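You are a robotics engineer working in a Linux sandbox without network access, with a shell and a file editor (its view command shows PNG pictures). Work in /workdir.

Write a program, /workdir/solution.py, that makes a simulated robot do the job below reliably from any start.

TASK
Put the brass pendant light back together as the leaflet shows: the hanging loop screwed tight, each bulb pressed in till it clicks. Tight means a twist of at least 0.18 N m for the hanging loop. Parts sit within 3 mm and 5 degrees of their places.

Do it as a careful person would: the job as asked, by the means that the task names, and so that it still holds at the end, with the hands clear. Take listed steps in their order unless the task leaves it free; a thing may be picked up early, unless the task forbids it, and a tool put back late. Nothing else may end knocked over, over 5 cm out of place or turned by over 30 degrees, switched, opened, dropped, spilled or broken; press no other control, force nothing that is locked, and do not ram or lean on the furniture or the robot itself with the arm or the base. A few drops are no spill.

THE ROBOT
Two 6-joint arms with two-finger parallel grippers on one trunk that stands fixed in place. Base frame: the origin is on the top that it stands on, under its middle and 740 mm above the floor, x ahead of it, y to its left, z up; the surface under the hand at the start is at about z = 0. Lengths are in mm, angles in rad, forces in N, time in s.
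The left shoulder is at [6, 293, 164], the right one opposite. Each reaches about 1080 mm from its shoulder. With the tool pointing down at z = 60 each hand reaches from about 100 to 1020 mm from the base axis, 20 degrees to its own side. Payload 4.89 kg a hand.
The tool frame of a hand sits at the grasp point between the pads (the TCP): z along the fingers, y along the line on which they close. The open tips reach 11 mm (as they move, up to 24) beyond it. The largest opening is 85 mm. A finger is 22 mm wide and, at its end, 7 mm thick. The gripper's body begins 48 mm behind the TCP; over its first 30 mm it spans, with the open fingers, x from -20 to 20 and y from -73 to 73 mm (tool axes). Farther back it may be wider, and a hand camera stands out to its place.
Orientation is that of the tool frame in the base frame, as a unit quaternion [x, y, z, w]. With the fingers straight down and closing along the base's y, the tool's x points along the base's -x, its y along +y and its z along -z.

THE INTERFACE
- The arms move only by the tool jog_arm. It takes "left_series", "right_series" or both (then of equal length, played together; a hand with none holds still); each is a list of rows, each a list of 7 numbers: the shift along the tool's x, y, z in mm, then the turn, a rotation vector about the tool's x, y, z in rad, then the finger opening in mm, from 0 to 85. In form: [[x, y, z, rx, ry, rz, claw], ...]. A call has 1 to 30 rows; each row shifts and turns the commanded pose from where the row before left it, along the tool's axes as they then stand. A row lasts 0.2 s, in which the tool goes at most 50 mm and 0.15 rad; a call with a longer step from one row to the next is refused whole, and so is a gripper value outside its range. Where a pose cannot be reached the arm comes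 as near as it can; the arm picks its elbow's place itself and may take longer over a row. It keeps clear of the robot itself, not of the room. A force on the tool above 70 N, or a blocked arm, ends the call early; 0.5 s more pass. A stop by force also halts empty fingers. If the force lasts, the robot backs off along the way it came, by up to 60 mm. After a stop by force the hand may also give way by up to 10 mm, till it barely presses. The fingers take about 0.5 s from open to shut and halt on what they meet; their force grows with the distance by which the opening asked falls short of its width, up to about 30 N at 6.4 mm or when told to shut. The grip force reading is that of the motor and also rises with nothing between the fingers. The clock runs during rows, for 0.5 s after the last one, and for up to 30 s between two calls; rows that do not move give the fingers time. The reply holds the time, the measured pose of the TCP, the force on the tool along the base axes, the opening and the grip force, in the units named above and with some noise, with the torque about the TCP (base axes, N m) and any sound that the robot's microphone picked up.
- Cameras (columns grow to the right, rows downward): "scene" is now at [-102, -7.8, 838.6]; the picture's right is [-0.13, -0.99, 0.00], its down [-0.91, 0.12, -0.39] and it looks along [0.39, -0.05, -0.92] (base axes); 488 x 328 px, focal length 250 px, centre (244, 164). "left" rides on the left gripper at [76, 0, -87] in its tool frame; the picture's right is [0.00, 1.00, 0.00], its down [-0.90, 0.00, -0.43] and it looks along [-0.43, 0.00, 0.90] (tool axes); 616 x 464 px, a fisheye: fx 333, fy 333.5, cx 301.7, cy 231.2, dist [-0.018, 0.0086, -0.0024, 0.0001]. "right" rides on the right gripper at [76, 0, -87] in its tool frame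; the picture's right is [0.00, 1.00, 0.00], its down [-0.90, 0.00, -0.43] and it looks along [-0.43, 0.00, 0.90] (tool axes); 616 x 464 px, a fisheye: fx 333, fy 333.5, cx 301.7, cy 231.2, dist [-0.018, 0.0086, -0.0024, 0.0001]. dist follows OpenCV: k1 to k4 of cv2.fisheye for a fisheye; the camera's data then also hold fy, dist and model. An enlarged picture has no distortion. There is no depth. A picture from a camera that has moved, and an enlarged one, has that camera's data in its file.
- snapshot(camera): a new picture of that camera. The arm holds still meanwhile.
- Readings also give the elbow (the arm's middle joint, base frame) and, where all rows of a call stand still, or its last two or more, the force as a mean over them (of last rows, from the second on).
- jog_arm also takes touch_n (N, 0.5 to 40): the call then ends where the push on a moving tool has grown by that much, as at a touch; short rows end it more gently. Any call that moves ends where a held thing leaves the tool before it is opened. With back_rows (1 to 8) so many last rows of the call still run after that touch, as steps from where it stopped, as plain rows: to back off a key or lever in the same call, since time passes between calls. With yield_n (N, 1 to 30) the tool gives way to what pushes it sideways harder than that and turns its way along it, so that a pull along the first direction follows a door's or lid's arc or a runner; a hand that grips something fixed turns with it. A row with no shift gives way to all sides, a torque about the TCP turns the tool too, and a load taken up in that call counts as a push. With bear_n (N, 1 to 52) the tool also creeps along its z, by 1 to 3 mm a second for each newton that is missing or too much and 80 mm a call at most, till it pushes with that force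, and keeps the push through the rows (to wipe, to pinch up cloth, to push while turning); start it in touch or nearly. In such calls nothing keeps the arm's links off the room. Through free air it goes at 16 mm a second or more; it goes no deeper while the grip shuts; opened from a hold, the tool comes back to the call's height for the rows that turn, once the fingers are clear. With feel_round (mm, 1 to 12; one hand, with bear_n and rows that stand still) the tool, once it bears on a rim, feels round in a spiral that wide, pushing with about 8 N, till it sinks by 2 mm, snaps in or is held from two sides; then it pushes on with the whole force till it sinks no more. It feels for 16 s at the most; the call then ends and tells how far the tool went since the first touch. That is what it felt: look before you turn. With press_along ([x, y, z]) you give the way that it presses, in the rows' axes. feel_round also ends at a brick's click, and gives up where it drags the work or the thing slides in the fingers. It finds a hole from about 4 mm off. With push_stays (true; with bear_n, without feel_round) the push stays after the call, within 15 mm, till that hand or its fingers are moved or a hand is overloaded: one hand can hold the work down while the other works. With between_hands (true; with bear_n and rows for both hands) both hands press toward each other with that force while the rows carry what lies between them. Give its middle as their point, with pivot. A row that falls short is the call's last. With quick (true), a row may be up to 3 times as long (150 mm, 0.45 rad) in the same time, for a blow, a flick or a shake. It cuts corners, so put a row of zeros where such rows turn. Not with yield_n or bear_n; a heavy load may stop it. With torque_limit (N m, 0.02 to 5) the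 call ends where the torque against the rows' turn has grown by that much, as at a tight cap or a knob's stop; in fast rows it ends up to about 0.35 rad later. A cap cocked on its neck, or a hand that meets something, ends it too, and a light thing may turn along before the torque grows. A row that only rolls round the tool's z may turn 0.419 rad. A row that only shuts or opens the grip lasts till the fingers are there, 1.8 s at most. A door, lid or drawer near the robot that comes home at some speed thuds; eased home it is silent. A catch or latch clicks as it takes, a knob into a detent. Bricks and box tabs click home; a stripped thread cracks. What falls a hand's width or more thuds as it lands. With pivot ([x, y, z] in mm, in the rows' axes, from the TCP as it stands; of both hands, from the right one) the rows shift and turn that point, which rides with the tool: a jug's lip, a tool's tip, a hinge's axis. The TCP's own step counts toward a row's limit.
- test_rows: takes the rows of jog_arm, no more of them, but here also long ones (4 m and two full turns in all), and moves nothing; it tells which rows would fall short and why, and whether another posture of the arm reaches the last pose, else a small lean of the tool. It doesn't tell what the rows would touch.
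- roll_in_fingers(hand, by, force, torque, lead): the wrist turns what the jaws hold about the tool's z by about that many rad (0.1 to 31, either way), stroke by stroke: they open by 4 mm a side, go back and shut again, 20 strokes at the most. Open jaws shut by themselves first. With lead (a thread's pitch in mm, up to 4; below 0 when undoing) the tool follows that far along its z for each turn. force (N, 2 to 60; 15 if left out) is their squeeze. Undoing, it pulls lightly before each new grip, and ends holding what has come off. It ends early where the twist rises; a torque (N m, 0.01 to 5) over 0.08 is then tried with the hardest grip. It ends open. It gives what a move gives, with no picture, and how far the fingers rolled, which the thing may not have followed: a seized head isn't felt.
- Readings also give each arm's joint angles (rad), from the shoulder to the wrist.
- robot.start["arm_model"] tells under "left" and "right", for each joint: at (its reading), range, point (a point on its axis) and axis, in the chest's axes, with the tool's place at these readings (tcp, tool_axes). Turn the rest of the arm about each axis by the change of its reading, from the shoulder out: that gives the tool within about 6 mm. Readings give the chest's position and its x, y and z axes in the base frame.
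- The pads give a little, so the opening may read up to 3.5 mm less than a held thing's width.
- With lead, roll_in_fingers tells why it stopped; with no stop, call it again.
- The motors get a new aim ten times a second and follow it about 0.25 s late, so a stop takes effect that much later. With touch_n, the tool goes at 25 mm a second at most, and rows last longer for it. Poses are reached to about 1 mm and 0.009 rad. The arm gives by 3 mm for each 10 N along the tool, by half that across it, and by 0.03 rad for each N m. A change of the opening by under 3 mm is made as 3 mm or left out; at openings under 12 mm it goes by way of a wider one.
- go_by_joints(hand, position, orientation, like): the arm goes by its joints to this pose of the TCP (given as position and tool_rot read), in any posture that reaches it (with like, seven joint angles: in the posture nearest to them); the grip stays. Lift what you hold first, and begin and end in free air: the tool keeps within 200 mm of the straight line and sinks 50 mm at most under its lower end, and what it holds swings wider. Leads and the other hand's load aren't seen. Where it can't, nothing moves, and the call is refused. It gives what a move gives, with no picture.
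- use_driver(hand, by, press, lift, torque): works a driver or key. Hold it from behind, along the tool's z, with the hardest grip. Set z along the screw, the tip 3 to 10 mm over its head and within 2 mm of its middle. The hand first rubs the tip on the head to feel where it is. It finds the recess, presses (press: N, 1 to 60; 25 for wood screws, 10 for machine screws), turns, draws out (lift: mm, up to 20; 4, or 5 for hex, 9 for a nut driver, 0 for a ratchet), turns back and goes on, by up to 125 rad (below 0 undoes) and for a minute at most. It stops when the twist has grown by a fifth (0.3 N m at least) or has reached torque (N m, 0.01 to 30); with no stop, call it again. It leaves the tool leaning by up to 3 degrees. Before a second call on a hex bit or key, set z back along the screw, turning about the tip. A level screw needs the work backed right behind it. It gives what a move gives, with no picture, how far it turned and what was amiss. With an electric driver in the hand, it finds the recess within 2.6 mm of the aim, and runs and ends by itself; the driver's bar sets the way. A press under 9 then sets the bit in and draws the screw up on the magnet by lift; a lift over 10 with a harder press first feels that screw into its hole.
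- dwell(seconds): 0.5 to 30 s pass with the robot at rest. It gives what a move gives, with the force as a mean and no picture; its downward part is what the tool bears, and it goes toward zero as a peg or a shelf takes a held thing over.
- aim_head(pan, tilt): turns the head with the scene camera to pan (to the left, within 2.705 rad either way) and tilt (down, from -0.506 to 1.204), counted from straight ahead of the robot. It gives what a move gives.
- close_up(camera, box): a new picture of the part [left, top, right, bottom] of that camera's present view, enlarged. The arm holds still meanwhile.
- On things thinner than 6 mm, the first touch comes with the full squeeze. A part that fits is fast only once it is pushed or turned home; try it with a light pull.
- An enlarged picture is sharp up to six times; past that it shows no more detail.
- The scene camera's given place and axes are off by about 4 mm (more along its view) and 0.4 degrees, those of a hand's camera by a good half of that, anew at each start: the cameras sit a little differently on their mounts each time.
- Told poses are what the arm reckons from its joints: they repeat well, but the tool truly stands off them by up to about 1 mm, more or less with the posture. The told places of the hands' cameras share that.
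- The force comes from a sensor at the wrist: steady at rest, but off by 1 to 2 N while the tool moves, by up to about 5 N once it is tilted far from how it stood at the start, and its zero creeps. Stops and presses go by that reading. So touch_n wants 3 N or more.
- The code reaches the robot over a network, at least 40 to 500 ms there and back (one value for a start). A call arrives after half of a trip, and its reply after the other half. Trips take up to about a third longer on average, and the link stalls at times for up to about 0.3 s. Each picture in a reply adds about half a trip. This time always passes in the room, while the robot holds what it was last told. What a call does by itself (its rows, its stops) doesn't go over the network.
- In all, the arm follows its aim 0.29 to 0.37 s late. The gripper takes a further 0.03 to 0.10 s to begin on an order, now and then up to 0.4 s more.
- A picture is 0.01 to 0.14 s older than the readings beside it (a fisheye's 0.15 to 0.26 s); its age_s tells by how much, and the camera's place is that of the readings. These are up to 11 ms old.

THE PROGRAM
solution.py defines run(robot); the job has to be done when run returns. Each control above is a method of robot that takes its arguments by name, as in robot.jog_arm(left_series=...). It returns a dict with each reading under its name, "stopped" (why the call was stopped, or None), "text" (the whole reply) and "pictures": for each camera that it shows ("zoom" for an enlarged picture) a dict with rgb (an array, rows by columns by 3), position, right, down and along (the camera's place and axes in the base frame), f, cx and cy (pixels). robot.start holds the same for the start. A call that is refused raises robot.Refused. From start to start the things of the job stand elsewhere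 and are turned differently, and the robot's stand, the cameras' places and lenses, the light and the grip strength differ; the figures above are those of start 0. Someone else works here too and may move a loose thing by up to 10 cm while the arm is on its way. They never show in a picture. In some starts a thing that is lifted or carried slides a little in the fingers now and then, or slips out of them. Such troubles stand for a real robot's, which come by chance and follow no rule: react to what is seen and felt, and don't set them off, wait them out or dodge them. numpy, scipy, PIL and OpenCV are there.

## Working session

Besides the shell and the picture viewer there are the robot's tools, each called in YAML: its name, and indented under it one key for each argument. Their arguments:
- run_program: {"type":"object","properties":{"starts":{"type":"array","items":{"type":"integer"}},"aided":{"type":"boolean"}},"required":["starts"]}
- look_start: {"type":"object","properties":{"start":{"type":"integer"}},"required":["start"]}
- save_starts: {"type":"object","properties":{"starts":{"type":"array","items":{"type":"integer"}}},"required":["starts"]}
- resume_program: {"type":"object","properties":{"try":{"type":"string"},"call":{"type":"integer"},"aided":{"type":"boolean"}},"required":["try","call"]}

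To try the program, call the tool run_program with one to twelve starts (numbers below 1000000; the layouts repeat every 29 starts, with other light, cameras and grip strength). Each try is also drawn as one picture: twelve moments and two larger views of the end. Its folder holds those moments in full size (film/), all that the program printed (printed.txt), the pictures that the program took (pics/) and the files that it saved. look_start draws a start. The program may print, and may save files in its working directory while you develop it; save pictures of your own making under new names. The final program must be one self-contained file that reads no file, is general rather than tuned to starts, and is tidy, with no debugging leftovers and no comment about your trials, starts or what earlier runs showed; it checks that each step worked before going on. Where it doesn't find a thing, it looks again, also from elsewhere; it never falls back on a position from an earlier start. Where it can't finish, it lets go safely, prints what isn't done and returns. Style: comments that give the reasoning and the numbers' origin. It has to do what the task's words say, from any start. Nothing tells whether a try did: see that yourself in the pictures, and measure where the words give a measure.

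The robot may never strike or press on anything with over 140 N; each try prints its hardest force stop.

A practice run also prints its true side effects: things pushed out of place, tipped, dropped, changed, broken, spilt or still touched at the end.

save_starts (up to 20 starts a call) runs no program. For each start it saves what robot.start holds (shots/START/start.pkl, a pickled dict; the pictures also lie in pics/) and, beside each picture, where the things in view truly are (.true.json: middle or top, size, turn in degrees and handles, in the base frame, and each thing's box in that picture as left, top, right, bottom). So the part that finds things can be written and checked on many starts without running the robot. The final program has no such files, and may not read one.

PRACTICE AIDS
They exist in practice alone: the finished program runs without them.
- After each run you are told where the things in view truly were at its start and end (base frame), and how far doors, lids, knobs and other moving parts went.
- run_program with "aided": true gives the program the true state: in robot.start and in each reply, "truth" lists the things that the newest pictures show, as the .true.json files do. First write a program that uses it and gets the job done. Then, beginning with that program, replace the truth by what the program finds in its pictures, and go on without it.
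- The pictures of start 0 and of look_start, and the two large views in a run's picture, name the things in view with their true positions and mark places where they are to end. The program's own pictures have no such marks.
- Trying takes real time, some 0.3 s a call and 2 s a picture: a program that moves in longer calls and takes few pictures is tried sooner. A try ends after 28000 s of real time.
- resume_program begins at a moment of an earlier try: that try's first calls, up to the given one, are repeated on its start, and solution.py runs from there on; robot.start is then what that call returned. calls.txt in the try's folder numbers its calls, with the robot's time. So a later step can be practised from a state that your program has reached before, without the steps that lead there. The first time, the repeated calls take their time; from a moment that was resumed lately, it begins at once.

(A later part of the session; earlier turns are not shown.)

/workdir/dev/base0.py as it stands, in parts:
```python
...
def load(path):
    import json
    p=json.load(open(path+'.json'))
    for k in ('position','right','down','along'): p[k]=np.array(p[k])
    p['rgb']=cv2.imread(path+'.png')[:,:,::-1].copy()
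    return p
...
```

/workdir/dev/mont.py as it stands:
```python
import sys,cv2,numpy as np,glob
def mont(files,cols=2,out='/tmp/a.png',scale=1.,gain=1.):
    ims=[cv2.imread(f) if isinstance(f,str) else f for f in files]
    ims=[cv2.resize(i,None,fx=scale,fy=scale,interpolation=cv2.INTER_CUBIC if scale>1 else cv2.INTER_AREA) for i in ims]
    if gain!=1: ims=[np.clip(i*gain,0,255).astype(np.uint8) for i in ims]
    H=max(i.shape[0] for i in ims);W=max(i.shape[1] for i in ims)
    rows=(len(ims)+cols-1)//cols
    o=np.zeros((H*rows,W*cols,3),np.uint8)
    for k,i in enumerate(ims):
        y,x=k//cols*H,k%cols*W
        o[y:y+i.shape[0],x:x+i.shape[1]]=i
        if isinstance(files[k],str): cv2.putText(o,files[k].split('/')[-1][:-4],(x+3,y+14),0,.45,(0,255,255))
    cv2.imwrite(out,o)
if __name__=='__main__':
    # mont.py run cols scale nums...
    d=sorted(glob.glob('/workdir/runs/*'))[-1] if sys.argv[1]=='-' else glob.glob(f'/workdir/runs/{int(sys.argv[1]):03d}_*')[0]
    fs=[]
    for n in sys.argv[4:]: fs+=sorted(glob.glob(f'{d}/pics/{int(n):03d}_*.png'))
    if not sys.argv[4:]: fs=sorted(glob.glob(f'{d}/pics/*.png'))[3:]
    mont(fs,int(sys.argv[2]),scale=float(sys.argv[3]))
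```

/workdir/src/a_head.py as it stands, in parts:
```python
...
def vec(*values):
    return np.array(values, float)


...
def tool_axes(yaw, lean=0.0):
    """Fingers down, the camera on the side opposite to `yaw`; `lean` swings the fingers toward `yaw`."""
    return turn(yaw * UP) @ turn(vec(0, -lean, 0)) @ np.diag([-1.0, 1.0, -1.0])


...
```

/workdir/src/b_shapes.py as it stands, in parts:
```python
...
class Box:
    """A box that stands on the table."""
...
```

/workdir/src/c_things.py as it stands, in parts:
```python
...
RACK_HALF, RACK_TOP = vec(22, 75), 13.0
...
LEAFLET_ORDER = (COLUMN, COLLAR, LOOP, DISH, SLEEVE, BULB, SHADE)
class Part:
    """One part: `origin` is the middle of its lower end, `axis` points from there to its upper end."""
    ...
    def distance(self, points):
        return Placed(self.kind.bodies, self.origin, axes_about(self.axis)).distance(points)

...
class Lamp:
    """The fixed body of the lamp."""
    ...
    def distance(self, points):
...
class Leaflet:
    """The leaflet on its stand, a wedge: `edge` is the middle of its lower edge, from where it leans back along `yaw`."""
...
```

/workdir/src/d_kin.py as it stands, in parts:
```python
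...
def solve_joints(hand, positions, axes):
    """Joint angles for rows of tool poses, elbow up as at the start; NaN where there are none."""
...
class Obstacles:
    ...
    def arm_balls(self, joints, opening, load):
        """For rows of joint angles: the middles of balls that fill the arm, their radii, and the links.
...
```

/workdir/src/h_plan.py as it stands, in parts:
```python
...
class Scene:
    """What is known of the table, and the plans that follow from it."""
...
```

View /workdir/runs/031_start58/film/06_228s.png

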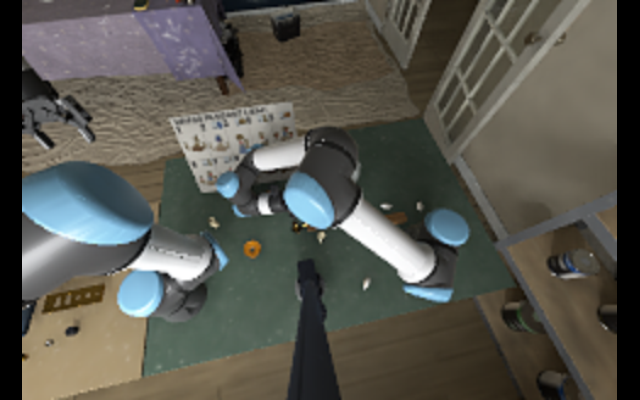

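```bash
cd /workdir; cat src/h_plan.py
```

```text
# ----------------------------------------------------------------------------------------------
# Plans: how to take a part, and how to bring it onto its peg or to a better place on the table
# ----------------------------------------------------------------------------------------------

PAD_HALF = 11.0
TIGHT_GAP, GOOD_GAP = 1.5, 9.0
FAIR_MERIT = 8.0              # merits add up the gaps of a plan, less its costs; the best reach 23
STROKE = 45.0                 # a push by this much gives an open finger room all round
SLIDE = 10.0                  # a carried part is given this much more room, as it may slide in the fingers
LIFT = TRAVEL_HEIGHT + SLIDE
HOVER, RELEASE = 25.0, 12.0   # a part waits so high over its peg; the fingers open by so much to let go
YAWS = np.arange(24) * np.pi / 12
PARKED = {hand: (vec(400, 500 * side, 410), tool_axes(0, -0.35)) for hand, side in SIDE.items()}


def lean_of(held):
    """The lean of the tool at which a part, given in the tool's axes, stands upright."""
    return np.arctan2(-held.axis[0], -held.axis[2])


def upright_pose(held, foot, yaw):
    """The tool's pose that holds a part upright with the middle of its lower end at `foot`."""
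    axes = tool_axes(yaw, lean_of(held))
    axes = turn(np.cross(axes @ held.axis, UP)) @ axes
    return foot - axes @ held.origin, axes


def carried(held, position, axes):
    """A part given in the tool's axes, with the tool at this pose."""
    return Part(held.kind, position + axes @ held.origin, axes @ held.axis)


def awkward(joints):
    """A small cost, in mm of gap, for a wrist that is wound up or bent far."""
    return 0.3 * joints[..., 5] ** 2 + 1.5 * (joints[..., 4] - np.pi / 2) ** 2


class Way:
    """A way between a pose and free air: a first leg (often none), then straight up.

    gap: the least room that the arm has on it; corners: the shifts from the pose
    """

    def __init__(self, room, position, axes, opening, load=None, rise=None, legs=None):
        self.gap = -99.0
        rise = rise or max(TRAVEL_HEIGHT + 25 - position[2], 60)
        if legs is None:
            legs = [0 * UP, -45 * axes[:, 2]] + [reach * out + 3 * UP for reach in (25, 55) for out in CIRCLE[::2]]
        for leg in legs:
            corners = [leg, leg * (1, 1, 0) + rise * UP]
            shifts = np.vstack([np.linspace(0 * UP, leg, int(norm(leg) / 7) + 1)[:-1],
                                leg + np.outer(np.linspace(0, 1, 11) ** 1.4, corners[1] - leg)])
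            joints = solve_joints(room.hand, position + shifts, axes)
            if not abs(np.diff(joints, axis=0)).max() < 0.4:
                continue
            gaps = room.clearance(joints, opening)
            if load is not None:
                # The part may touch its neighbour where it lies; then it shall come no nearer.
                points = position + shifts[:, None] + load[:, :3] @ axes.T
                own = (room.to_things(points.reshape(-1, 3)).reshape(points.shape[:2]) - load[:, 3]).min(1)
                gaps = np.minimum(gaps, own + max(5 - own[0], 0))
            if gaps.min() > self.gap + 1.5 or self.gap < TIGHT_GAP <= gaps.min():
                self.gap, self.corners, self.joints = gaps.min(), corners, joints[-1]
            if self.gap > min(gaps[0] - 1, 4):
                break


class Grasp:
    """The tool's pose to take a part by a point; `held` is the part in the tool's axes.

    width: how wide the part is there; inset: how far the fingertips are to reach past the point
    """

    def __init__(self, part, point, width, inset, axes):
        self.part, self.width, self.axes = part, width, axes
        # The point lies `aside` from the pad's lower long edge and `inset` from its end;
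        # nearer to that corner where the corner would else come within 1 mm of the table.
        sine, cosine = abs(axes[2, 0]), -axes[2, 2]
        room, aside = point[2] - 1 - abs(axes[2, 1]) * (width / 2 + 11), PAD_HALF
        if aside * sine + inset * cosine > room:
            aside = np.clip(room / max(2 * sine, 1e-6), 5, PAD_HALF)
            inset = max((room - aside * sine) / cosine, 2.5)
        self.position = point - axes @ vec(np.sign(axes[2, 0]) * (aside - PAD_HALF), 0, fingertip(width) - inset)
        self.held = Part(part.kind, (part.origin - self.position) @ axes, part.axis @ axes)
        self.across = axes_about(part.axis)[:, 1] @ axes  # where the loop's ring lies, in the tool's axes

    def follow(self, before):
        """Moves along with its part, which was measured anew and lay as `before` till then."""
        spin = turn((self.part.yaw - before.yaw) * UP) if not self.part.standing or self.part.kind is LOOP else np.eye(3)
        self.position, self.axes = self.part.middle + spin @ (self.position - before.middle), spin @ self.axes

    def find_ways(self, room, room_with_part):
        """Finds the opening and the ways in and out. Returns the least gap on them."""
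        self.hand, self.gap = room.hand, -99.0
        joints = solve_joints(room.hand, self.position, self.axes)
        # The fingers open 7 mm wide of the part on either side, or 3 mm where there is little room.
        wide, narrow = (room.clearance(joints, self.width + extra)[0] for extra in (14, 6))
        self.opening = self.width + (14 if wide > min(narrow - 1, 5) else 6)
        self.way_in = Way(room_with_part, self.position, self.axes, self.opening)
        if self.way_in.gap >= TIGHT_GAP:
            self.way_out = Way(room, self.position, self.axes, self.width, self.held.balls(), rise=LIFT)
            self.gap = min(self.way_in.gap, self.way_out.gap)
        return self.gap


TILTS = np.radians(np.arange(-60, 61, 15))


def round_grasps(part, grip, width, tilt):
    """Lists of grasps across the part's axis; all in one list hold it alike."""
    point, inset = part.origin + grip * part.axis, part.kind.inset
    if part.standing:
        yaws = YAWS if part.kind is not LOOP else part.yaw + vec(-1, 1) * np.pi / 2  # the pads either side of its ring
        return [[Grasp(part, point, width, inset, tool_axes(yaw, tilt)) for yaw in yaws]] if part.kind is not LOOP or not tilt else []
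    families = [[Grasp(part, point, width, inset, turn(roll * part.axis) @ tool_axes(yaw, tilt)) for roll in (0, -0.15, 0.15, -0.3, 0.3)]
                for yaw in part.yaw + vec(0, np.pi)]
    # Pads that lie along the loop would meet its ring, which is wider than its nut.
    return [grasps for grasps in families if part.kind is not LOOP or abs(lean_of(grasps[0].held)) > 1.05]


def fitting_grasps(part):
    """Pairs of a cost and of grasps with which a part can go straight onto its peg."""
    kind, families = part.kind, []
    ends = [part] + ([Part(kind, part.top, -part.axis)] if kind.either_way_up and not part.standing else [])
    for end, (rank, grip), tilt in itertools.product(ends, enumerate(kind.grips), TILTS):
        for grasps in round_grasps(end, grip, kind.width_at(grip), tilt):
            lean = abs(lean_of(grasps[0].held))
            for grasp in grasps:
                grasp.part = part
            if lean < 1.95:
                # For a lying part half way is best: the hand then leans as much at the lamp as at the table.
                families.append((2 * rank + (4 * lean if part.standing else 2 * abs(lean - np.pi / 4)), grasps))
    return families


def shifting_grasps(part):
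    """Pairs of a cost and of grasps that are good enough to move a part on the table, also out of a corner."""
    kind, families = part.kind, []
    for tilt in TILTS:
        cost = 3 * abs(tilt)
        for grip in kind.grips:
            families += [(cost, grasps) for grasps in round_grasps(part, grip, kind.width_at(grip), tilt)]
        if not part.standing:
            for grip, width in kind.end_grips:
                families += [(cost + 3, grasps) for grasps in round_grasps(part, grip, width, tilt)]
            if kind.height < 60 and kind is not LOOP:  # by both ends; the loop's low ring would slip from under a pad
                across = part.yaw + np.pi / 2
                families += [(cost + 4, [Grasp(part, part.middle, kind.height, 7, tool_axes(yaw, tilt))])
                             for yaw in (across, across + np.pi)]
        elif kind is DISH and part.axis[2] > 0 and abs(tilt) < 0.3:
            # By its wall, with one finger in the cup, where a flat pad bridges 2.4 mm of the curve.
            families += [(cost + 4, [Grasp(part, part.origin + 11 * UP + side * 27 * axes[:, 1], 5.5, 4, axes)
                                     for axes in (tool_axes(yaw, tilt) for yaw in YAWS)]) for side in (-1, 1)]
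    return families


class Push:
    """The tool's pose with the shut fingertips 4 mm behind a part, and the `stroke` that sweeps it along.

    height: that of the fingertips over the table. `bite` tells how squarely they will meet the part.
    """

    def __init__(self, part, stroke, axes, height):
        self.part, self.stroke, self.axes, self.opening = part, stroke, axes, 0.0
        balls = hand_balls(0)[hand_balls(0)[:, 2] > -15]
        points = balls[:, :3] @ axes.T
        aim = part.origin + part.kind.grips[-1] * part.axis - fingertip(0) * axes[:, 2]
        aim[2] = height - (points[:, 2] - balls[:, 3]).min()
        places = aim - np.outer(np.arange(80, -1, -2), unit(stroke))
        gaps = (part.distance((places[:, None] + points).reshape(-1, 3)).reshape(len(places), -1) - balls[:, 3]).min(1)
        self.position, self.bite = places[max(np.argmax(gaps < 4) - 1, 0)], -gaps.min()


class Placing:
    """The tool's yaw at a peg, with the way along which the open hand leaves again."""

    def __init__(self, peg, yaw, gap, way_off):
        self.peg, self.yaw, self.gap, self.way_off = peg, yaw, gap, way_off


def entry_height(kind):
    """The height at which a part's lower end begins to pass over what is on its peg."""
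    return BULB.seat + BULB.height if kind is SHADE else ROD_TOP if kind.count == 1 else SOCKET_TOP


class Scene:
    """What is known of the table, and the plans that follow from it."""

    def __init__(self, table, lamp, leaflet, rack):
        self.table, self.lamp, self.leaflet, self.rack = table, lamp, leaflet, rack
        self.loose, self.fitted = [], {}  # parts on the table; (kind, peg) -> part on the lamp
        self.failed = []                  # (hand, joint angles) of grasps and placings not to try again

    def changed(self, gone=(), added=(), fitted=()):
        """A copy without some parts, with more loose ones, and with more on the lamp."""
        scene = copy.copy(self)
        scene.loose = [part for part in self.loose if part not in gone] + list(added)
        scene.fitted = {key: part for key, part in self.fitted.items() if part not in gone}
        scene.fitted.update({key: self.seated(*key) for key in fitted})
        return scene

    def forget(self, part):
        self.loose = [other for other in self.loose if other is not part]
        self.fitted = {key: other for key, other in self.fitted.items() if other is not part}

    def seated(self, kind, peg):
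        return Part(kind, self.lamp.peg(peg) + kind.seat * UP)

    def open_pegs(self, kind):
        return [peg for peg in ([None] if kind.count == 1 else range(3)) if (kind, peg) not in self.fitted]

    def missing(self, kind):
        return len(self.open_pegs(kind)) - sum(part.kind is kind for part in self.loose)

    def near_lamp(self, part):
        return min(norm((part.middle - self.lamp.peg(peg))[:2]) for peg in (None, 0, 1, 2)) < 100

    def in_the_way(self, kind, peg):
        """The loose parts that stand too close to where a part is to come down."""
        points = self.seated(kind, peg).wires()[::3].reshape(-1, 3)
        return [part for part in self.loose if part.distance(points).min() < 5]

    def note_failure(self, hand, position, axes):
        self.failed.append((hand, solve_joints(hand, position, axes)[0]))

    @contextlib.contextmanager
    def attempt(self, hand, position, axes):
        """Notes the tool's pose as failed if the enclosed steps run into trouble."""
        try:
            yield
        except Trouble:
            self.note_failure(hand, position, axes)
            raise

    def has_failed(self, hand, joints):
        """For rows of joint angles: whether an attempt has failed with the arm standing so, whatever the hand's roll."""
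        before = np.reshape([other[:5] for side, other in self.failed if side == hand], (-1, 1, 5))
        return (abs(before - np.atleast_2d(joints)[:, :5]).max(2) < 0.1).any(0)

    def room(self, hand, other_joints=None):
        """The obstacles for one hand; the other one is parked unless its joint angles are given."""
        if other_joints is None:
            other_joints = solve_joints(OTHER[hand], *PARKED[OTHER[hand]])[0]
        things = [self.lamp, self.leaflet, self.rack, *self.loose, *self.fitted.values()]
        return Obstacles(hand, other_joints, [thing for thing in things if thing], self.lamp.centre[1])

    def hands_for(self, place):
        return sorted(SIDE, key=lambda hand: -SIDE[hand] * (place[1] + 0.3 * self.lamp.centre[1]))

    def hands_over(self, part):
        """The hands that can look down on a loose part, the handier one first."""
        return [hand for hand in self.hands_for(part.middle) if self.viewpoints(hand, part, 0)]

    def viewpoints(self, hand, part, yaw):
        """Poses from which the hand's camera looks down on a part, the freest sight first."""
        rest, room, options = self.changed(gone=[part]).room(hand), self.room(hand), []
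        marks = part.wires().reshape(-1, 3)[::53]
        marks = marks[marks[:, 2] >= np.median(marks[:, 2])]
        for aside in (0 * UP, *(75 * CIRCLE[::4])):
            sight = np.linspace(marks, part.middle + aside + 260 * UP, 45)
            hidden = (rest.to_things(sight.reshape(-1, 3)).reshape(sight.shape[:2]) < -1).any(0).mean()
            # Leaning back a little puts what lies under the camera well inside its picture.
            poses = [(part.middle + aside + height * UP - axes @ MOUNT, axes) for height in (235, 300)
                     for axes in (tool_axes(yaw + spin * np.pi / 4, -0.2) for spin in (0, 1, -1, 2, -2, 4))]
            # The fingers must be free to open and shut there.
            gaps = np.min([room.clearance(solve_joints(hand, *map(np.array, zip(*poses))), opening) for opening in (85, 42, 0)], 0)
            options += [(hidden + norm(aside) / 500, pose) for pose, gap in zip(poses, gaps) if gap > GOOD_GAP + 3][:1]
        return [pose for _, pose in sorted(options, key=lambda option: option[0])]

    # Taking a part and bringing it onto its peg

    def best_grasp(self, hand, part, grasps):
        """The freest of these grasps, or None."""
        room, whole = self.changed(gone=[part]).room(hand), self.room(hand)
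        joints = solve_joints(hand, [g.position for g in grasps], np.array([g.axes for g in grasps]))
        gaps = room.clearance(joints, grasps[0].width + 6)
        gaps[self.has_failed(hand, joints)] = -99
        # Each failure of this hand makes the other one a better choice.
        costs = awkward(joints) + 3 * sum(side == hand for side, _ in self.failed)
        costs += [12 * abs(g.axes[2, 1]) + 40 * abs(g.held.axis[1]) * part.standing for g in grasps]
        best = None
        for i in np.argsort(np.nan_to_num(costs) - np.minimum(gaps, GOOD_GAP + 6))[:5]:
            grasp = copy.copy(grasps[i])
            if gaps[i] >= TIGHT_GAP and grasp.find_ways(room, whole) >= TIGHT_GAP:
                # The way in counts the part itself, which is 4 to 7 mm from the fingers.
                grasp.merit = min(gaps[i], GOOD_GAP) + min(grasp.gap, 5) - costs[i] - 2 * bool(norm(grasp.way_out.corners[0]))
                if best is None or grasp.merit > best.merit:
                    best = grasp
                if grasp.gap > 4:
                    break
        return best

    def placings(self, hand, held, width):
        """The ways to bring a held part down onto a free peg, the freest first."""
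        kind, room, found = held.kind, self.room(hand), []
        travel = entry_height(kind) + HOVER - kind.seat
        for peg in self.open_pegs(kind):
            if self.in_the_way(kind, peg):
                continue
            poses = [upright_pose(held, self.seated(kind, peg).origin, yaw) for yaw in YAWS]
            joints = solve_joints(hand, *map(np.array, zip(*poses)))
            gaps = room.clearance(joints, width + 8)
            gaps[self.has_failed(hand, joints)] = -99
            merits = np.minimum(gaps, GOOD_GAP + 6) - np.nan_to_num(awkward(joints))
            after = self.changed(fitted=[(kind, peg)]).room(hand)
            for i in [i for i in np.argsort(-merits) if gaps[i] >= TIGHT_GAP][:3]:
                position, axes = poses[i]
                down = Way(room, position, axes, width, rise=travel, legs=[0 * UP])
                off = Way(after, position, axes, width + RELEASE, rise=70, legs=[-45 * axes[:, 2], 0 * UP])
                if min(down.gap, off.gap) >= TIGHT_GAP:
                    found.append((merits[i], Placing(peg, YAWS[i], gaps[i], off)))
        return [placing for _, placing in sorted(found, key=lambda pair: -pair[0])]

    def direct_grasp(self, part):
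        """The best grasp that brings a part straight onto a free peg, or None. Its merit counts both ends."""
        best, families, rest = None, fitting_grasps(part), self.changed(gone=[part])
        options = [(cost + 2 * rank, hand, grasps) for rank, hand in enumerate(self.hands_over(part)) for cost, grasps in families]
        for cost, hand, grasps in sorted(options, key=lambda option: option[0]):
            if best and best.merit > 2 * GOOD_GAP + 2 - cost:
                break
            grasp = self.best_grasp(hand, part, grasps)
            for placing in rest.placings(hand, grasp.held, grasp.width)[:1] if grasp else ():
                grasp.merit += min(placing.gap, GOOD_GAP) - cost
                if best is None or grasp.merit > best.merit:
                    best = grasp
        return best

    def grasp_in_place(self, part):
        """A grasp, as upright as may be, for a part that is on its peg."""
        for (_, grasps), hand in itertools.product(sorted(fitting_grasps(part), key=lambda pair: pair[0]), self.hands_for(part.middle)):
            grasp = self.best_grasp(hand, part, grasps)
            if grasp:
                return grasp
        self.failed.clear()
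        raise Trouble(f"no way was found to take hold of the {part.kind.name} again")

    # Moving a part to a better place on the table

    def free_spots(self, near):
        """Places on the table with room all round, those close to `near` first."""
        places = TABLE_GRID[::10, ::10].reshape(-1, 3)
        places = places[(places[:, 0] > 150) & ((places[:, :2] > self.table[0] + 90) & (places[:, :2] < self.table[1] - 90)).all(1)]
        room = self.room("left")
        space = np.min([room.to_things(places + height * UP) for height in (10, 70)]
                       + [norm(places - self.lamp.centre) - ARM_REACH - 40]
                       + [norm((places - SHOULDER[hand])[:, :2]) - 170 for hand in SIDE], 0)
        order = np.argsort(norm(places - near * (1, 1, 0)) - 4 * np.minimum(space, 90))
        chosen = []
        for place in places[order][space[order] > 50]:
            if all(norm(place - other) > 70 for other in chosen):
                chosen.append(place)
        return chosen[:8]

    def layings(self, grasp, held):
        """Yields (tool position, tool axes, part) for putting down what was taken with this grasp.

        It comes to rest in its usual way if the hand can turn it so, else in the next best.
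        """
        kind, hand, room = held.kind, grasp.hand, self.room(grasp.hand)
        spots, rise_before = self.free_spots(grasp.part.middle), carried(grasp.held, grasp.position, grasp.axes).rise
        for rise in kind.rests:
            if abs(held.axis[1]) < 0.1:
                leans = {round(lean_of(held) + side * (UPRIGHT - rise), 2) for side in (1, -1)}
                tilted = [axes for axes in (tool_axes(0, lean) for lean in leans) if axes[2, 2] < -0.4]
            else:
                tilted = [grasp.axes] if abs(rise - rise_before) < 0.1 else []
            for turn_rank, place, axes in itertools.product(range(12), spots, tilted):
                every = np.array([turn(yaw * UP) @ axes for yaw in YAWS[::2]])
                parts = [kind.resting(place, rise, carried(held, place, turned).yaw) for turned in every]
                positions = np.array([part.origin - turned @ held.origin for part, turned in zip(parts, every)])
                joints = solve_joints(hand, positions, every)
                i = np.argsort(awkward(joints))[5 * turn_rank % 12]
                if not self.has_failed(hand, joints[i])[0] \
                        and Way(room, positions[i], every[i], grasp.width + RELEASE, legs=[0 * UP]).gap > GOOD_GAP:
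                    yield positions[i], every[i], parts[i]

    def at_turn_of(self, kind):
        """The scene as it will be when the steps before this kind's are done."""
        earlier = LEAFLET_ORDER[:LEAFLET_ORDER.index(kind)]
        return self.changed(gone=[part for part in self.loose if part.kind in earlier],
                            fitted=[(other, peg) for other in earlier for peg in self.open_pegs(other)])

    def will_do(self, part):
        """Whether a part is out of the way of the others, and can be taken with some ease when its turn comes."""
        if any(part in self.in_the_way(DISH, peg) for peg in self.open_pegs(DISH)):
            return False
        grasp = self.at_turn_of(part.kind).direct_grasp(part)
        return grasp is not None and grasp.gap > 3 and grasp.merit > FAIR_MERIT

    def shifting_grasp(self, part):
        """The best grasp after which a part can be put down where it will do, or None."""
        rest, grasps = self.changed(gone=[part]), []
        for hand, (cost, family) in itertools.product(self.hands_over(part), shifting_grasps(part)):
            grasp = self.best_grasp(hand, part, family)
            if grasp:
                grasp.merit -= cost
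                grasps.append(grasp)
        grasps.sort(key=lambda grasp: -grasp.merit)
        for grasp in grasps[:4]:
            if rest.good_laying(grasp, grasp.held):
                return grasp
        # A part that has to be turned over needs two moves; the first only lays it on its side.
        return next((grasp for grasp in grasps for _, _, laid in itertools.islice(rest.layings(grasp, grasp.held), 1)
                     if abs(laid.rise - part.rise) > 1), None)

    def good_laying(self, grasp, held):
        return next((laying for laying in itertools.islice(self.layings(grasp, held), 12)
                     if self.changed(added=laying[2:]).will_do(laying[2])), None)

    def open_strokes(self, part):
        """Pairs of a merit and a stroke along which a part can slide to where it has more room."""
        things, balls, strokes = self.changed(gone=[part]).room("left"), part.balls(), []

        def space(place):
            return min(things.to_things(place * (1, 1, 0) + np.outer((5, 30, 60, 100), UP)).min(), 55)

        for stroke in STROKE * CIRCLE:
            gaps = [(things.to_things(balls[:, :3] + share * stroke) - balls[:, 3]).min() for share in np.linspace(0, 1, 10)]
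            gain, end = space(part.middle + stroke) - space(part.middle), (part.middle + stroke)[:2]
            # It may touch its neighbour where it lies; then it shall come no nearer.
            if gain > 8 and min(gaps) > min(gaps[0] - 0.5, 3) and (end > self.table[0] + 70).all() and (end < self.table[1] - 70).all():
                rolling = 0 if part.standing or part.kind is LOOP else abs(np.cross(part.axis, unit(stroke))[2])
                strokes.append((gain / 4 - 4 * rolling, stroke))
        return strokes

    def best_push(self, part):
        """The best push for a part that the fingers cannot get round, or None."""
        options = []
        for (merit, stroke), quarter, tilt, height in itertools.product(
                self.open_strokes(part), range(4), TILTS[1:-1], (2, PLATE_TOP + 2.5)):
            push = Push(part, stroke, tool_axes(np.arctan2(stroke[1], stroke[0]) + quarter * np.pi / 2, tilt), height)
            if push.bite > 6:
                options.append((merit - 2 * abs(tilt) - height / 5, push))
        ranked = []
        for hand in self.hands_over(part):
            room = self.changed(gone=[part]).room(hand)
            for merit, push in options:
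                joints = solve_joints(hand, np.linspace(push.position, push.position + push.stroke, 7), push.axes)
                gap = room.clearance(joints, 0).min()
                if gap >= TIGHT_GAP and not self.has_failed(hand, joints[0])[0]:
                    ranked.append((merit + min(gap, GOOD_GAP) - awkward(joints[0]), hand, push))
        for _, hand, push in sorted(ranked, key=lambda option: -option[0])[:20]:
            push.hand, push.way_in = hand, Way(self.room(hand), push.position, push.axes, 0)
            if push.way_in.gap >= TIGHT_GAP:
                return push
        return None

    def next_move(self, kind):
        """What to do next toward fitting this kind: a grasp or a push, and whether its part goes onto the lamp."""
        # What lies close to the lamp gets harder to reach with each part that is fitted, so it is moved early.
        for part in self.loose:
            if part.kind is not kind and not part.ready and self.near_lamp(part):
                part.ready = self.will_do(part)
                move = None if part.ready else self.shifting_grasp(part) or self.best_push(part)
                if move:
                    return move, False
        parts = [part for part in self.loose if part.kind is kind]
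        if not parts:
            raise Trouble(f"no {kind.name} was found")
        grasps = [grasp for grasp in map(self.direct_grasp, parts) if grasp]
        if grasps:
            best = max(grasps, key=lambda grasp: grasp.merit + 5 * self.near_lamp(grasp.part))
            detour = self.shifting_grasp(best.part) if best.merit < FAIR_MERIT else None
            return (detour, False) if detour and detour.merit > best.merit else (best, True)

        def away(other):
            return min(other.distance(part.middle[None])[0] for part in parts)

        neighbours = sorted((other for other in self.loose if other not in parts and away(other) < 80), key=away)
        for plan, part in itertools.product((self.shifting_grasp, self.best_push), parts + neighbours):
            move = plan(part)
            if move:
                return move, False
        self.failed.clear()  # what has failed once is worth another try now
        raise Trouble(f"no way was found to take the {kind.name}")
```

```bash
cd /workdir; cat dev/lib.py | head -40; ls runs/031_start58 | grep -v -E '^o0|^h0'; grep -n -E "STEP|plan" runs/031_start58/log.txt | head -8 | cut -c1-250; grep -n SURVEY -A1 runs/031_start58/log.txt | cut -c1-600
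```

```text
import glob, os, sys
os.environ["OMP_NUM_THREADS"]=os.environ["OPENBLAS_NUM_THREADS"]="1"
for _f in sorted(glob.glob('/workdir/src/[a-x]_*.py')): exec(compile(open(_f).read(),_f,'exec'),globals())
np.set_printoptions(precision=2, suppress=True, linewidth=170)
import pickle, json, time
from mont import mont
def loadpic(path):
    p=json.load(open(path+'.json')); p['rgb']=cv2.imread(path+'.png')[:,:,::-1].copy(); return Picture(p)
def rundir(n): return glob.glob(f'/workdir/runs/{n:03d}_*')[0]
def runpic(n,k): return loadpic(glob.glob(f'{rundir(n)}/pics/{k:03d}_*.png')[0][:-4])
def startof(s): return pickle.load(open(f'/workdir/shots/{s}/start.pkl','rb'))
def mounted(pic,mount):
    "told camera pose -> calibrated"
    R=pic.axes@MOUNT_AXES.T; tcp=pic.position-R@MOUNT
    return pic.placed(tcp+R@mount[0],R@mount[1]),tcp,R
def draw(pic,outline,origin,axes,im=None,col=(0,0,255),gain=1.):
    if im is None: im=np.clip(pic.rgb[:,:,::-1]*gain,0,255).astype(np.uint8).copy()
    P,_=outline((pic.position-origin)@axes)
    for u,v in pic.project(origin+P@axes.T): cv2.circle(im,(int(u*16),int(v*16)),14,col,-1,cv2.LINE_AA,4)
    return im
def label(im,t):
    cv2.putText(im,t,(4,im.shape[0]-8),0,.7,(0,255,255),2); return im
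def runpics(n,M):
    "calibrated pictures of an experiment run: {call: (picture, readings)}"
    log=pickle.load(open(rundir(n)+'/log.pkl','rb')); fs=[f for f in sorted(glob.glob(rundir(n)+'/pics/*.png')) if '/000_' not in f][-len(log):]; out={}
    for f,(h,r) in zip(fs,log):
        p=loadpic(f[:-4]); R=p.axes@MOUNT_AXES.T
        out[int(os.path.basename(f)[:3])]=(p.placed(np.array(r[h+'_position'])+R@M[h][0],R@M[h][1]),r)
    return out
def mounts(s):
    st=startof(s); return {h:find_mount(Picture(st['pictures'][h]),st[h+'_width']) for h in SIDE}
def rect(pic,O,U,V,ur,vr,sc=3,grid=10,gain=1.,lab=2):
    us=np.arange(ur[0],ur[1],1/sc); vs=np.arange(vr[1],vr[0],-1/sc); uu,vv=np.meshgrid(us,vs)
    m=pic.project(np.array(O,float)+uu[...,None]*np.array(U,float)+vv[...,None]*np.array(V,float)).astype(np.float32)
    im=np.clip(cv2.remap(pic.rgb[:,:,::-1].copy(),m[...,0],m[...,1],cv2.INTER_CUBIC)*gain,0,255).astype(np.uint8); o=im.copy()
    for u in range(int(np.ceil(ur[0]/grid))*grid,int(ur[1]),grid):
        x=int(round((u-ur[0])*sc)); cv2.line(o,(x,0),(x,o.shape[0]),(0,255,255) if u%(grid*lab)==0 else (0,140,140))
    for v in range(int(np.ceil(vr[0]/grid))*grid,int(vr[1]),grid):
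        y=int(round((vr[1]-v)*sc)); cv2.line(o,(0,y),(o.shape[1],y),(0,255,255) if v%(grid*lab)==0 else (0,140,140))
    o=cv2.addWeighted(o,.3,im,.7,0)
calls.txt
film
film.png
log.txt
pics
printed.txt
solution.py
states.pkl
11:  48   68.9 STEP column
12:  48   68.9   plan column at [ 361.8 -161.8   35. ] right fit lean 0 tilt 0 w 26 gap 7.1 merit 23.0 (10s)
26:  71  121.2 STEP collar
27:  71  121.2   plan collar at [ -1.6 285.6  10. ] left fit lean -30 tilt 30 w 36 gap 6.9 merit 18.5 (1s)
39:  96  182.0 STEP loop
40:  96  182.0   plan loop at [ 314.8 -377.6    9.2] right fit lean -107 tilt 0 w 26 gap 6.9 merit 15.2 (2s)
56: 124  238.2 STEP loop
61: 136  375.3 STEP dish
1:   0    0.0 SURVEY
2-  22   20.8   lamp [250.1 -79.1   0. ] 0.0 missing [] rack [ 178.1 -333.8    0. ] leaflet [446.2 156.5   0. ] (23s) ['column[ 362. -162.]', 'dish[370.  91.]', 'dish[394. -70.]', 'dish[176. 182.]', 'shade[ 388. -250.]', 'shade[ 488. -216.]', 'shade[ 252. -202.]', 'sleeve[301. 315.]', 'sleeve[362. 159.]', 'sleeve[159. -71.]', 'bulb[ 236. -349.]', 'bulb[ 210. -483.]', 'bulb[ -27. -188.]', 'loop[ 315. -378.]', 'collar[ -2. 286.]']
```

```bash
cd /workdir/dev; cat > q1.py <<'E'
from lib import *
d=pickle.load(open('/workdir/runs/031_start58/states.pkl','rb'))[96]
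K={k.name:k for k in LEAFLET_ORDER}
def P(t): p=Part(K[t[0]],t[1],t[2]); p.ready=t[3]; return p
sc=Scene(np.array(d['table']),Lamp(*d['lamp']),d['leaflet'] and Leaflet(np.array(d['leaflet'][0]),d['leaflet'][1]),d['rack'] and Box(np.array(d['rack'][0]),d['rack'][1],RACK_HALF,RACK_TOP))
sc.loose=[P(t) for t in d['loose']]; sc.fitted={(K[t[0]],g):P(t) for g,t in d['fitted']}
print(d['leaflet'],d['table'])
pos=vec(255.9,-63.5,162.3); ax=tool_axes(np.radians(75),np.radians(-110.6))
q=solve_joints('right',pos,ax); print(q, ax[:,2])
room=sc.room('right')
pts,rad,links,ih,iw=room.arm_balls(q,26,None)
print(ih,iw,len(rad))
for th in room.things:
    g=th.distance(pts[0])-rad; i=g.argmin(); 
    if g[i]<25: print(type(th).__name__,getattr(getattr(th,'kind',0),'name',''),g[i].round(1),i,pts[0][i],rad[i])
for l in links: print(l[0][0],l[1][0],l[2])
print('floor',np.sort(pts[0][:,2]-rad)[:5])
E
python3 q1.py; cat ../shots/0/pics/000_scene.true.json | python3 -c "
import json,sys
d=json.load(sys.stdin)
d=d if isinstance(d,list) else d.get('things',d)
for t in d: print(str(t)[:220])" | head -30
```

```text
([446.1666666666667, 156.50000000000003, 0.0], -0.007680000000000001) [[-136.0, -684.0], [652.0, 528.0]]
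[[0.94 0.95 1.29 0.29 1.92 0.14]] [-0.24 -0.9   0.35]
172 188 225
Lamp  7.0 1 [235.83 -75.03 160.21] 3.5
Leaflet  21.7 223 [439.12 110.55 169.9 ] 66.0
Part candle sleeve 2.6 172 [318.16 168.87  71.88] 40.0
Part blue glass column 18.8 52 [240.38 -44.14 143.96] 8.0
Part brass collar 3.4 3 [238.62 -64.63 156.17] 3.5
[  60. -420.   34.] [  60. -420.  174.] 64
[  29.32 -397.58  164.  ] [ -62.71 -330.3   164.  ] 61
[ -51.41 -338.57  164.  ] [151.86 -60.47 412.93] 52
[ 255.2  -136.    412.93] [142.17 -53.38 412.93] 60
[ 257.62 -137.77  412.93] [439.12 110.55 169.9 ] 42
[455.27  98.74 169.9 ] [336.59 185.49 169.9 ] 41
[339.9  190.02 183.82] [314.53 155.31  77.15] 41
[318.16 168.87  71.88] [287.88  55.85 115.86] 40
floor [31.88 36.15 42.87 53.87 62.82]
{'name': 'amber glass dish', 'centre': [175.0, 182.0, 7.0], 'size': [58.0, 58.0, 14.0], 'yaw': -167.0, 'tilt': 0, 'foot_top_z': [0.0, 14.0], 'box': [170, 182, 188, 200]}
{'name': 'candle sleeve', 'centre': [363.0, 157.0, 22.0], 'size': [24.0, 24.0, 44.0], 'yaw': 113.0, 'tilt': 0, 'foot_top_z': [0.0, 45.0], 'box': [178, 134, 187, 146]}
{'name': 'frosted glass shade', 'centre': [388.0, -252.0, 50.0], 'size': [58.0, 58.0, 100.0], 'yaw': 69.0, 'tilt': 0, 'foot_top_z': [0.0, 100.0], 'box': [284, 104, 302, 130]}
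{'name': 'amber glass dish', 'centre': [394.0, -69.0, 7.0], 'size': [58.0, 58.0, 14.0], 'yaw': -169.0, 'tilt': 0, 'foot_top_z': [0.0, 14.0], 'box': [235, 120, 246, 135]}
{'name': 'candle sleeve', 'centre': [160.0, -72.0, 22.0], 'size': [24.0, 24.0, 44.0], 'yaw': 37.0, 'tilt': 0, 'foot_top_z': [0.0, 45.0], 'box': [249, 179, 256, 190]}
{'name': 'frosted glass shade', 'centre': [489.0, -217.0, 50.0], 'size': [58.0, 58.0, 100.0], 'yaw': 60.0, 'tilt': 0, 'foot_top_z': [0.0, 100.0], 'box': [270, 82, 286, 109]}
{'name': 'amber glass dish', 'centre': [370.0, 90.0, 7.0], 'size': [58.0, 58.0, 14.0], 'yaw': 93.0, 'tilt': 0, 'foot_top_z': [0.0, 14.0], 'box': [194, 131, 210, 146]}
{'name': 'candle sleeve', 'centre': [302.0, 313.0, 22.0], 'size': [24.0, 24.0, 44.0], 'yaw': 0.0, 'tilt': 0, 'foot_top_z': [0.0, 45.0], 'box': [134, 155, 145, 166]}
{'name': 'frosted glass shade', 'centre': [251.0, -202.0, 50.0], 'size': [58.0, 58.0, 100.0], 'yaw': 109.0, 'tilt': 0, 'foot_top_z': [0.0, 100.0], 'box': [277, 139, 296, 164]}
{'name': 'blue glass column', 'centre': [363.0, -163.0, 35.0], 'size': [42.0, 42.0, 70.0], 'yaw': -120.0, 'tilt': 0, 'foot_top_z': [0.0, 70.0], 'box': [263, 120, 275, 137]}
{'name': 'brass collar', 'centre': [1.0, 284.0, 10.0], 'size': [35.0, 35.0, 20.0], 'yaw': -93.0, 'tilt': 0, 'foot_top_z': [0.0, 20.0], 'box': [148, 243, 154, 254]}
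{'name': 'candle bulb', 'centre': [210.0, -483.0, 10.0], 'size': [19.0, 19.0, 47.0], 'yaw': -15.0, 'tilt': 90, 'foot_top_z': [0.0, 19.0]}
{'name': 'candle bulb', 'centre': [237.0, -350.0, 10.0], 'size': [19.0, 19.0, 47.0], 'yaw': 65.0, 'tilt': 90, 'foot_top_z': [0.0, 19.0], 'box': [318, 153, 331, 159]}
{'name': 'candle bulb', 'centre': [-25.0, -189.0, 10.0], 'size': [19.0, 19.0, 47.0], 'yaw': 143.0, 'tilt': 90, 'foot_top_z': [0.0, 19.0], 'box': [293, 229, 301, 243]}
{'name': 'hanging loop', 'centre': [314.0, -379.0, 9.0], 'size': [34.0, 26.0, 48.0], 'yaw': -99.0, 'tilt': 107, 'foot_top_z': [-11.0, 28.0], 'box': [323, 129, 331, 142]}
{'name': 'leaflet', 'centre': [544.0, 154.0, 133.0], 'size': [420.0, 193.0, 265.0], 'yaw': -91.0, 'tilt': 0, 'foot_top_z': [0.0, 265.0], 'box': [96, 32, 237, 129]}
```

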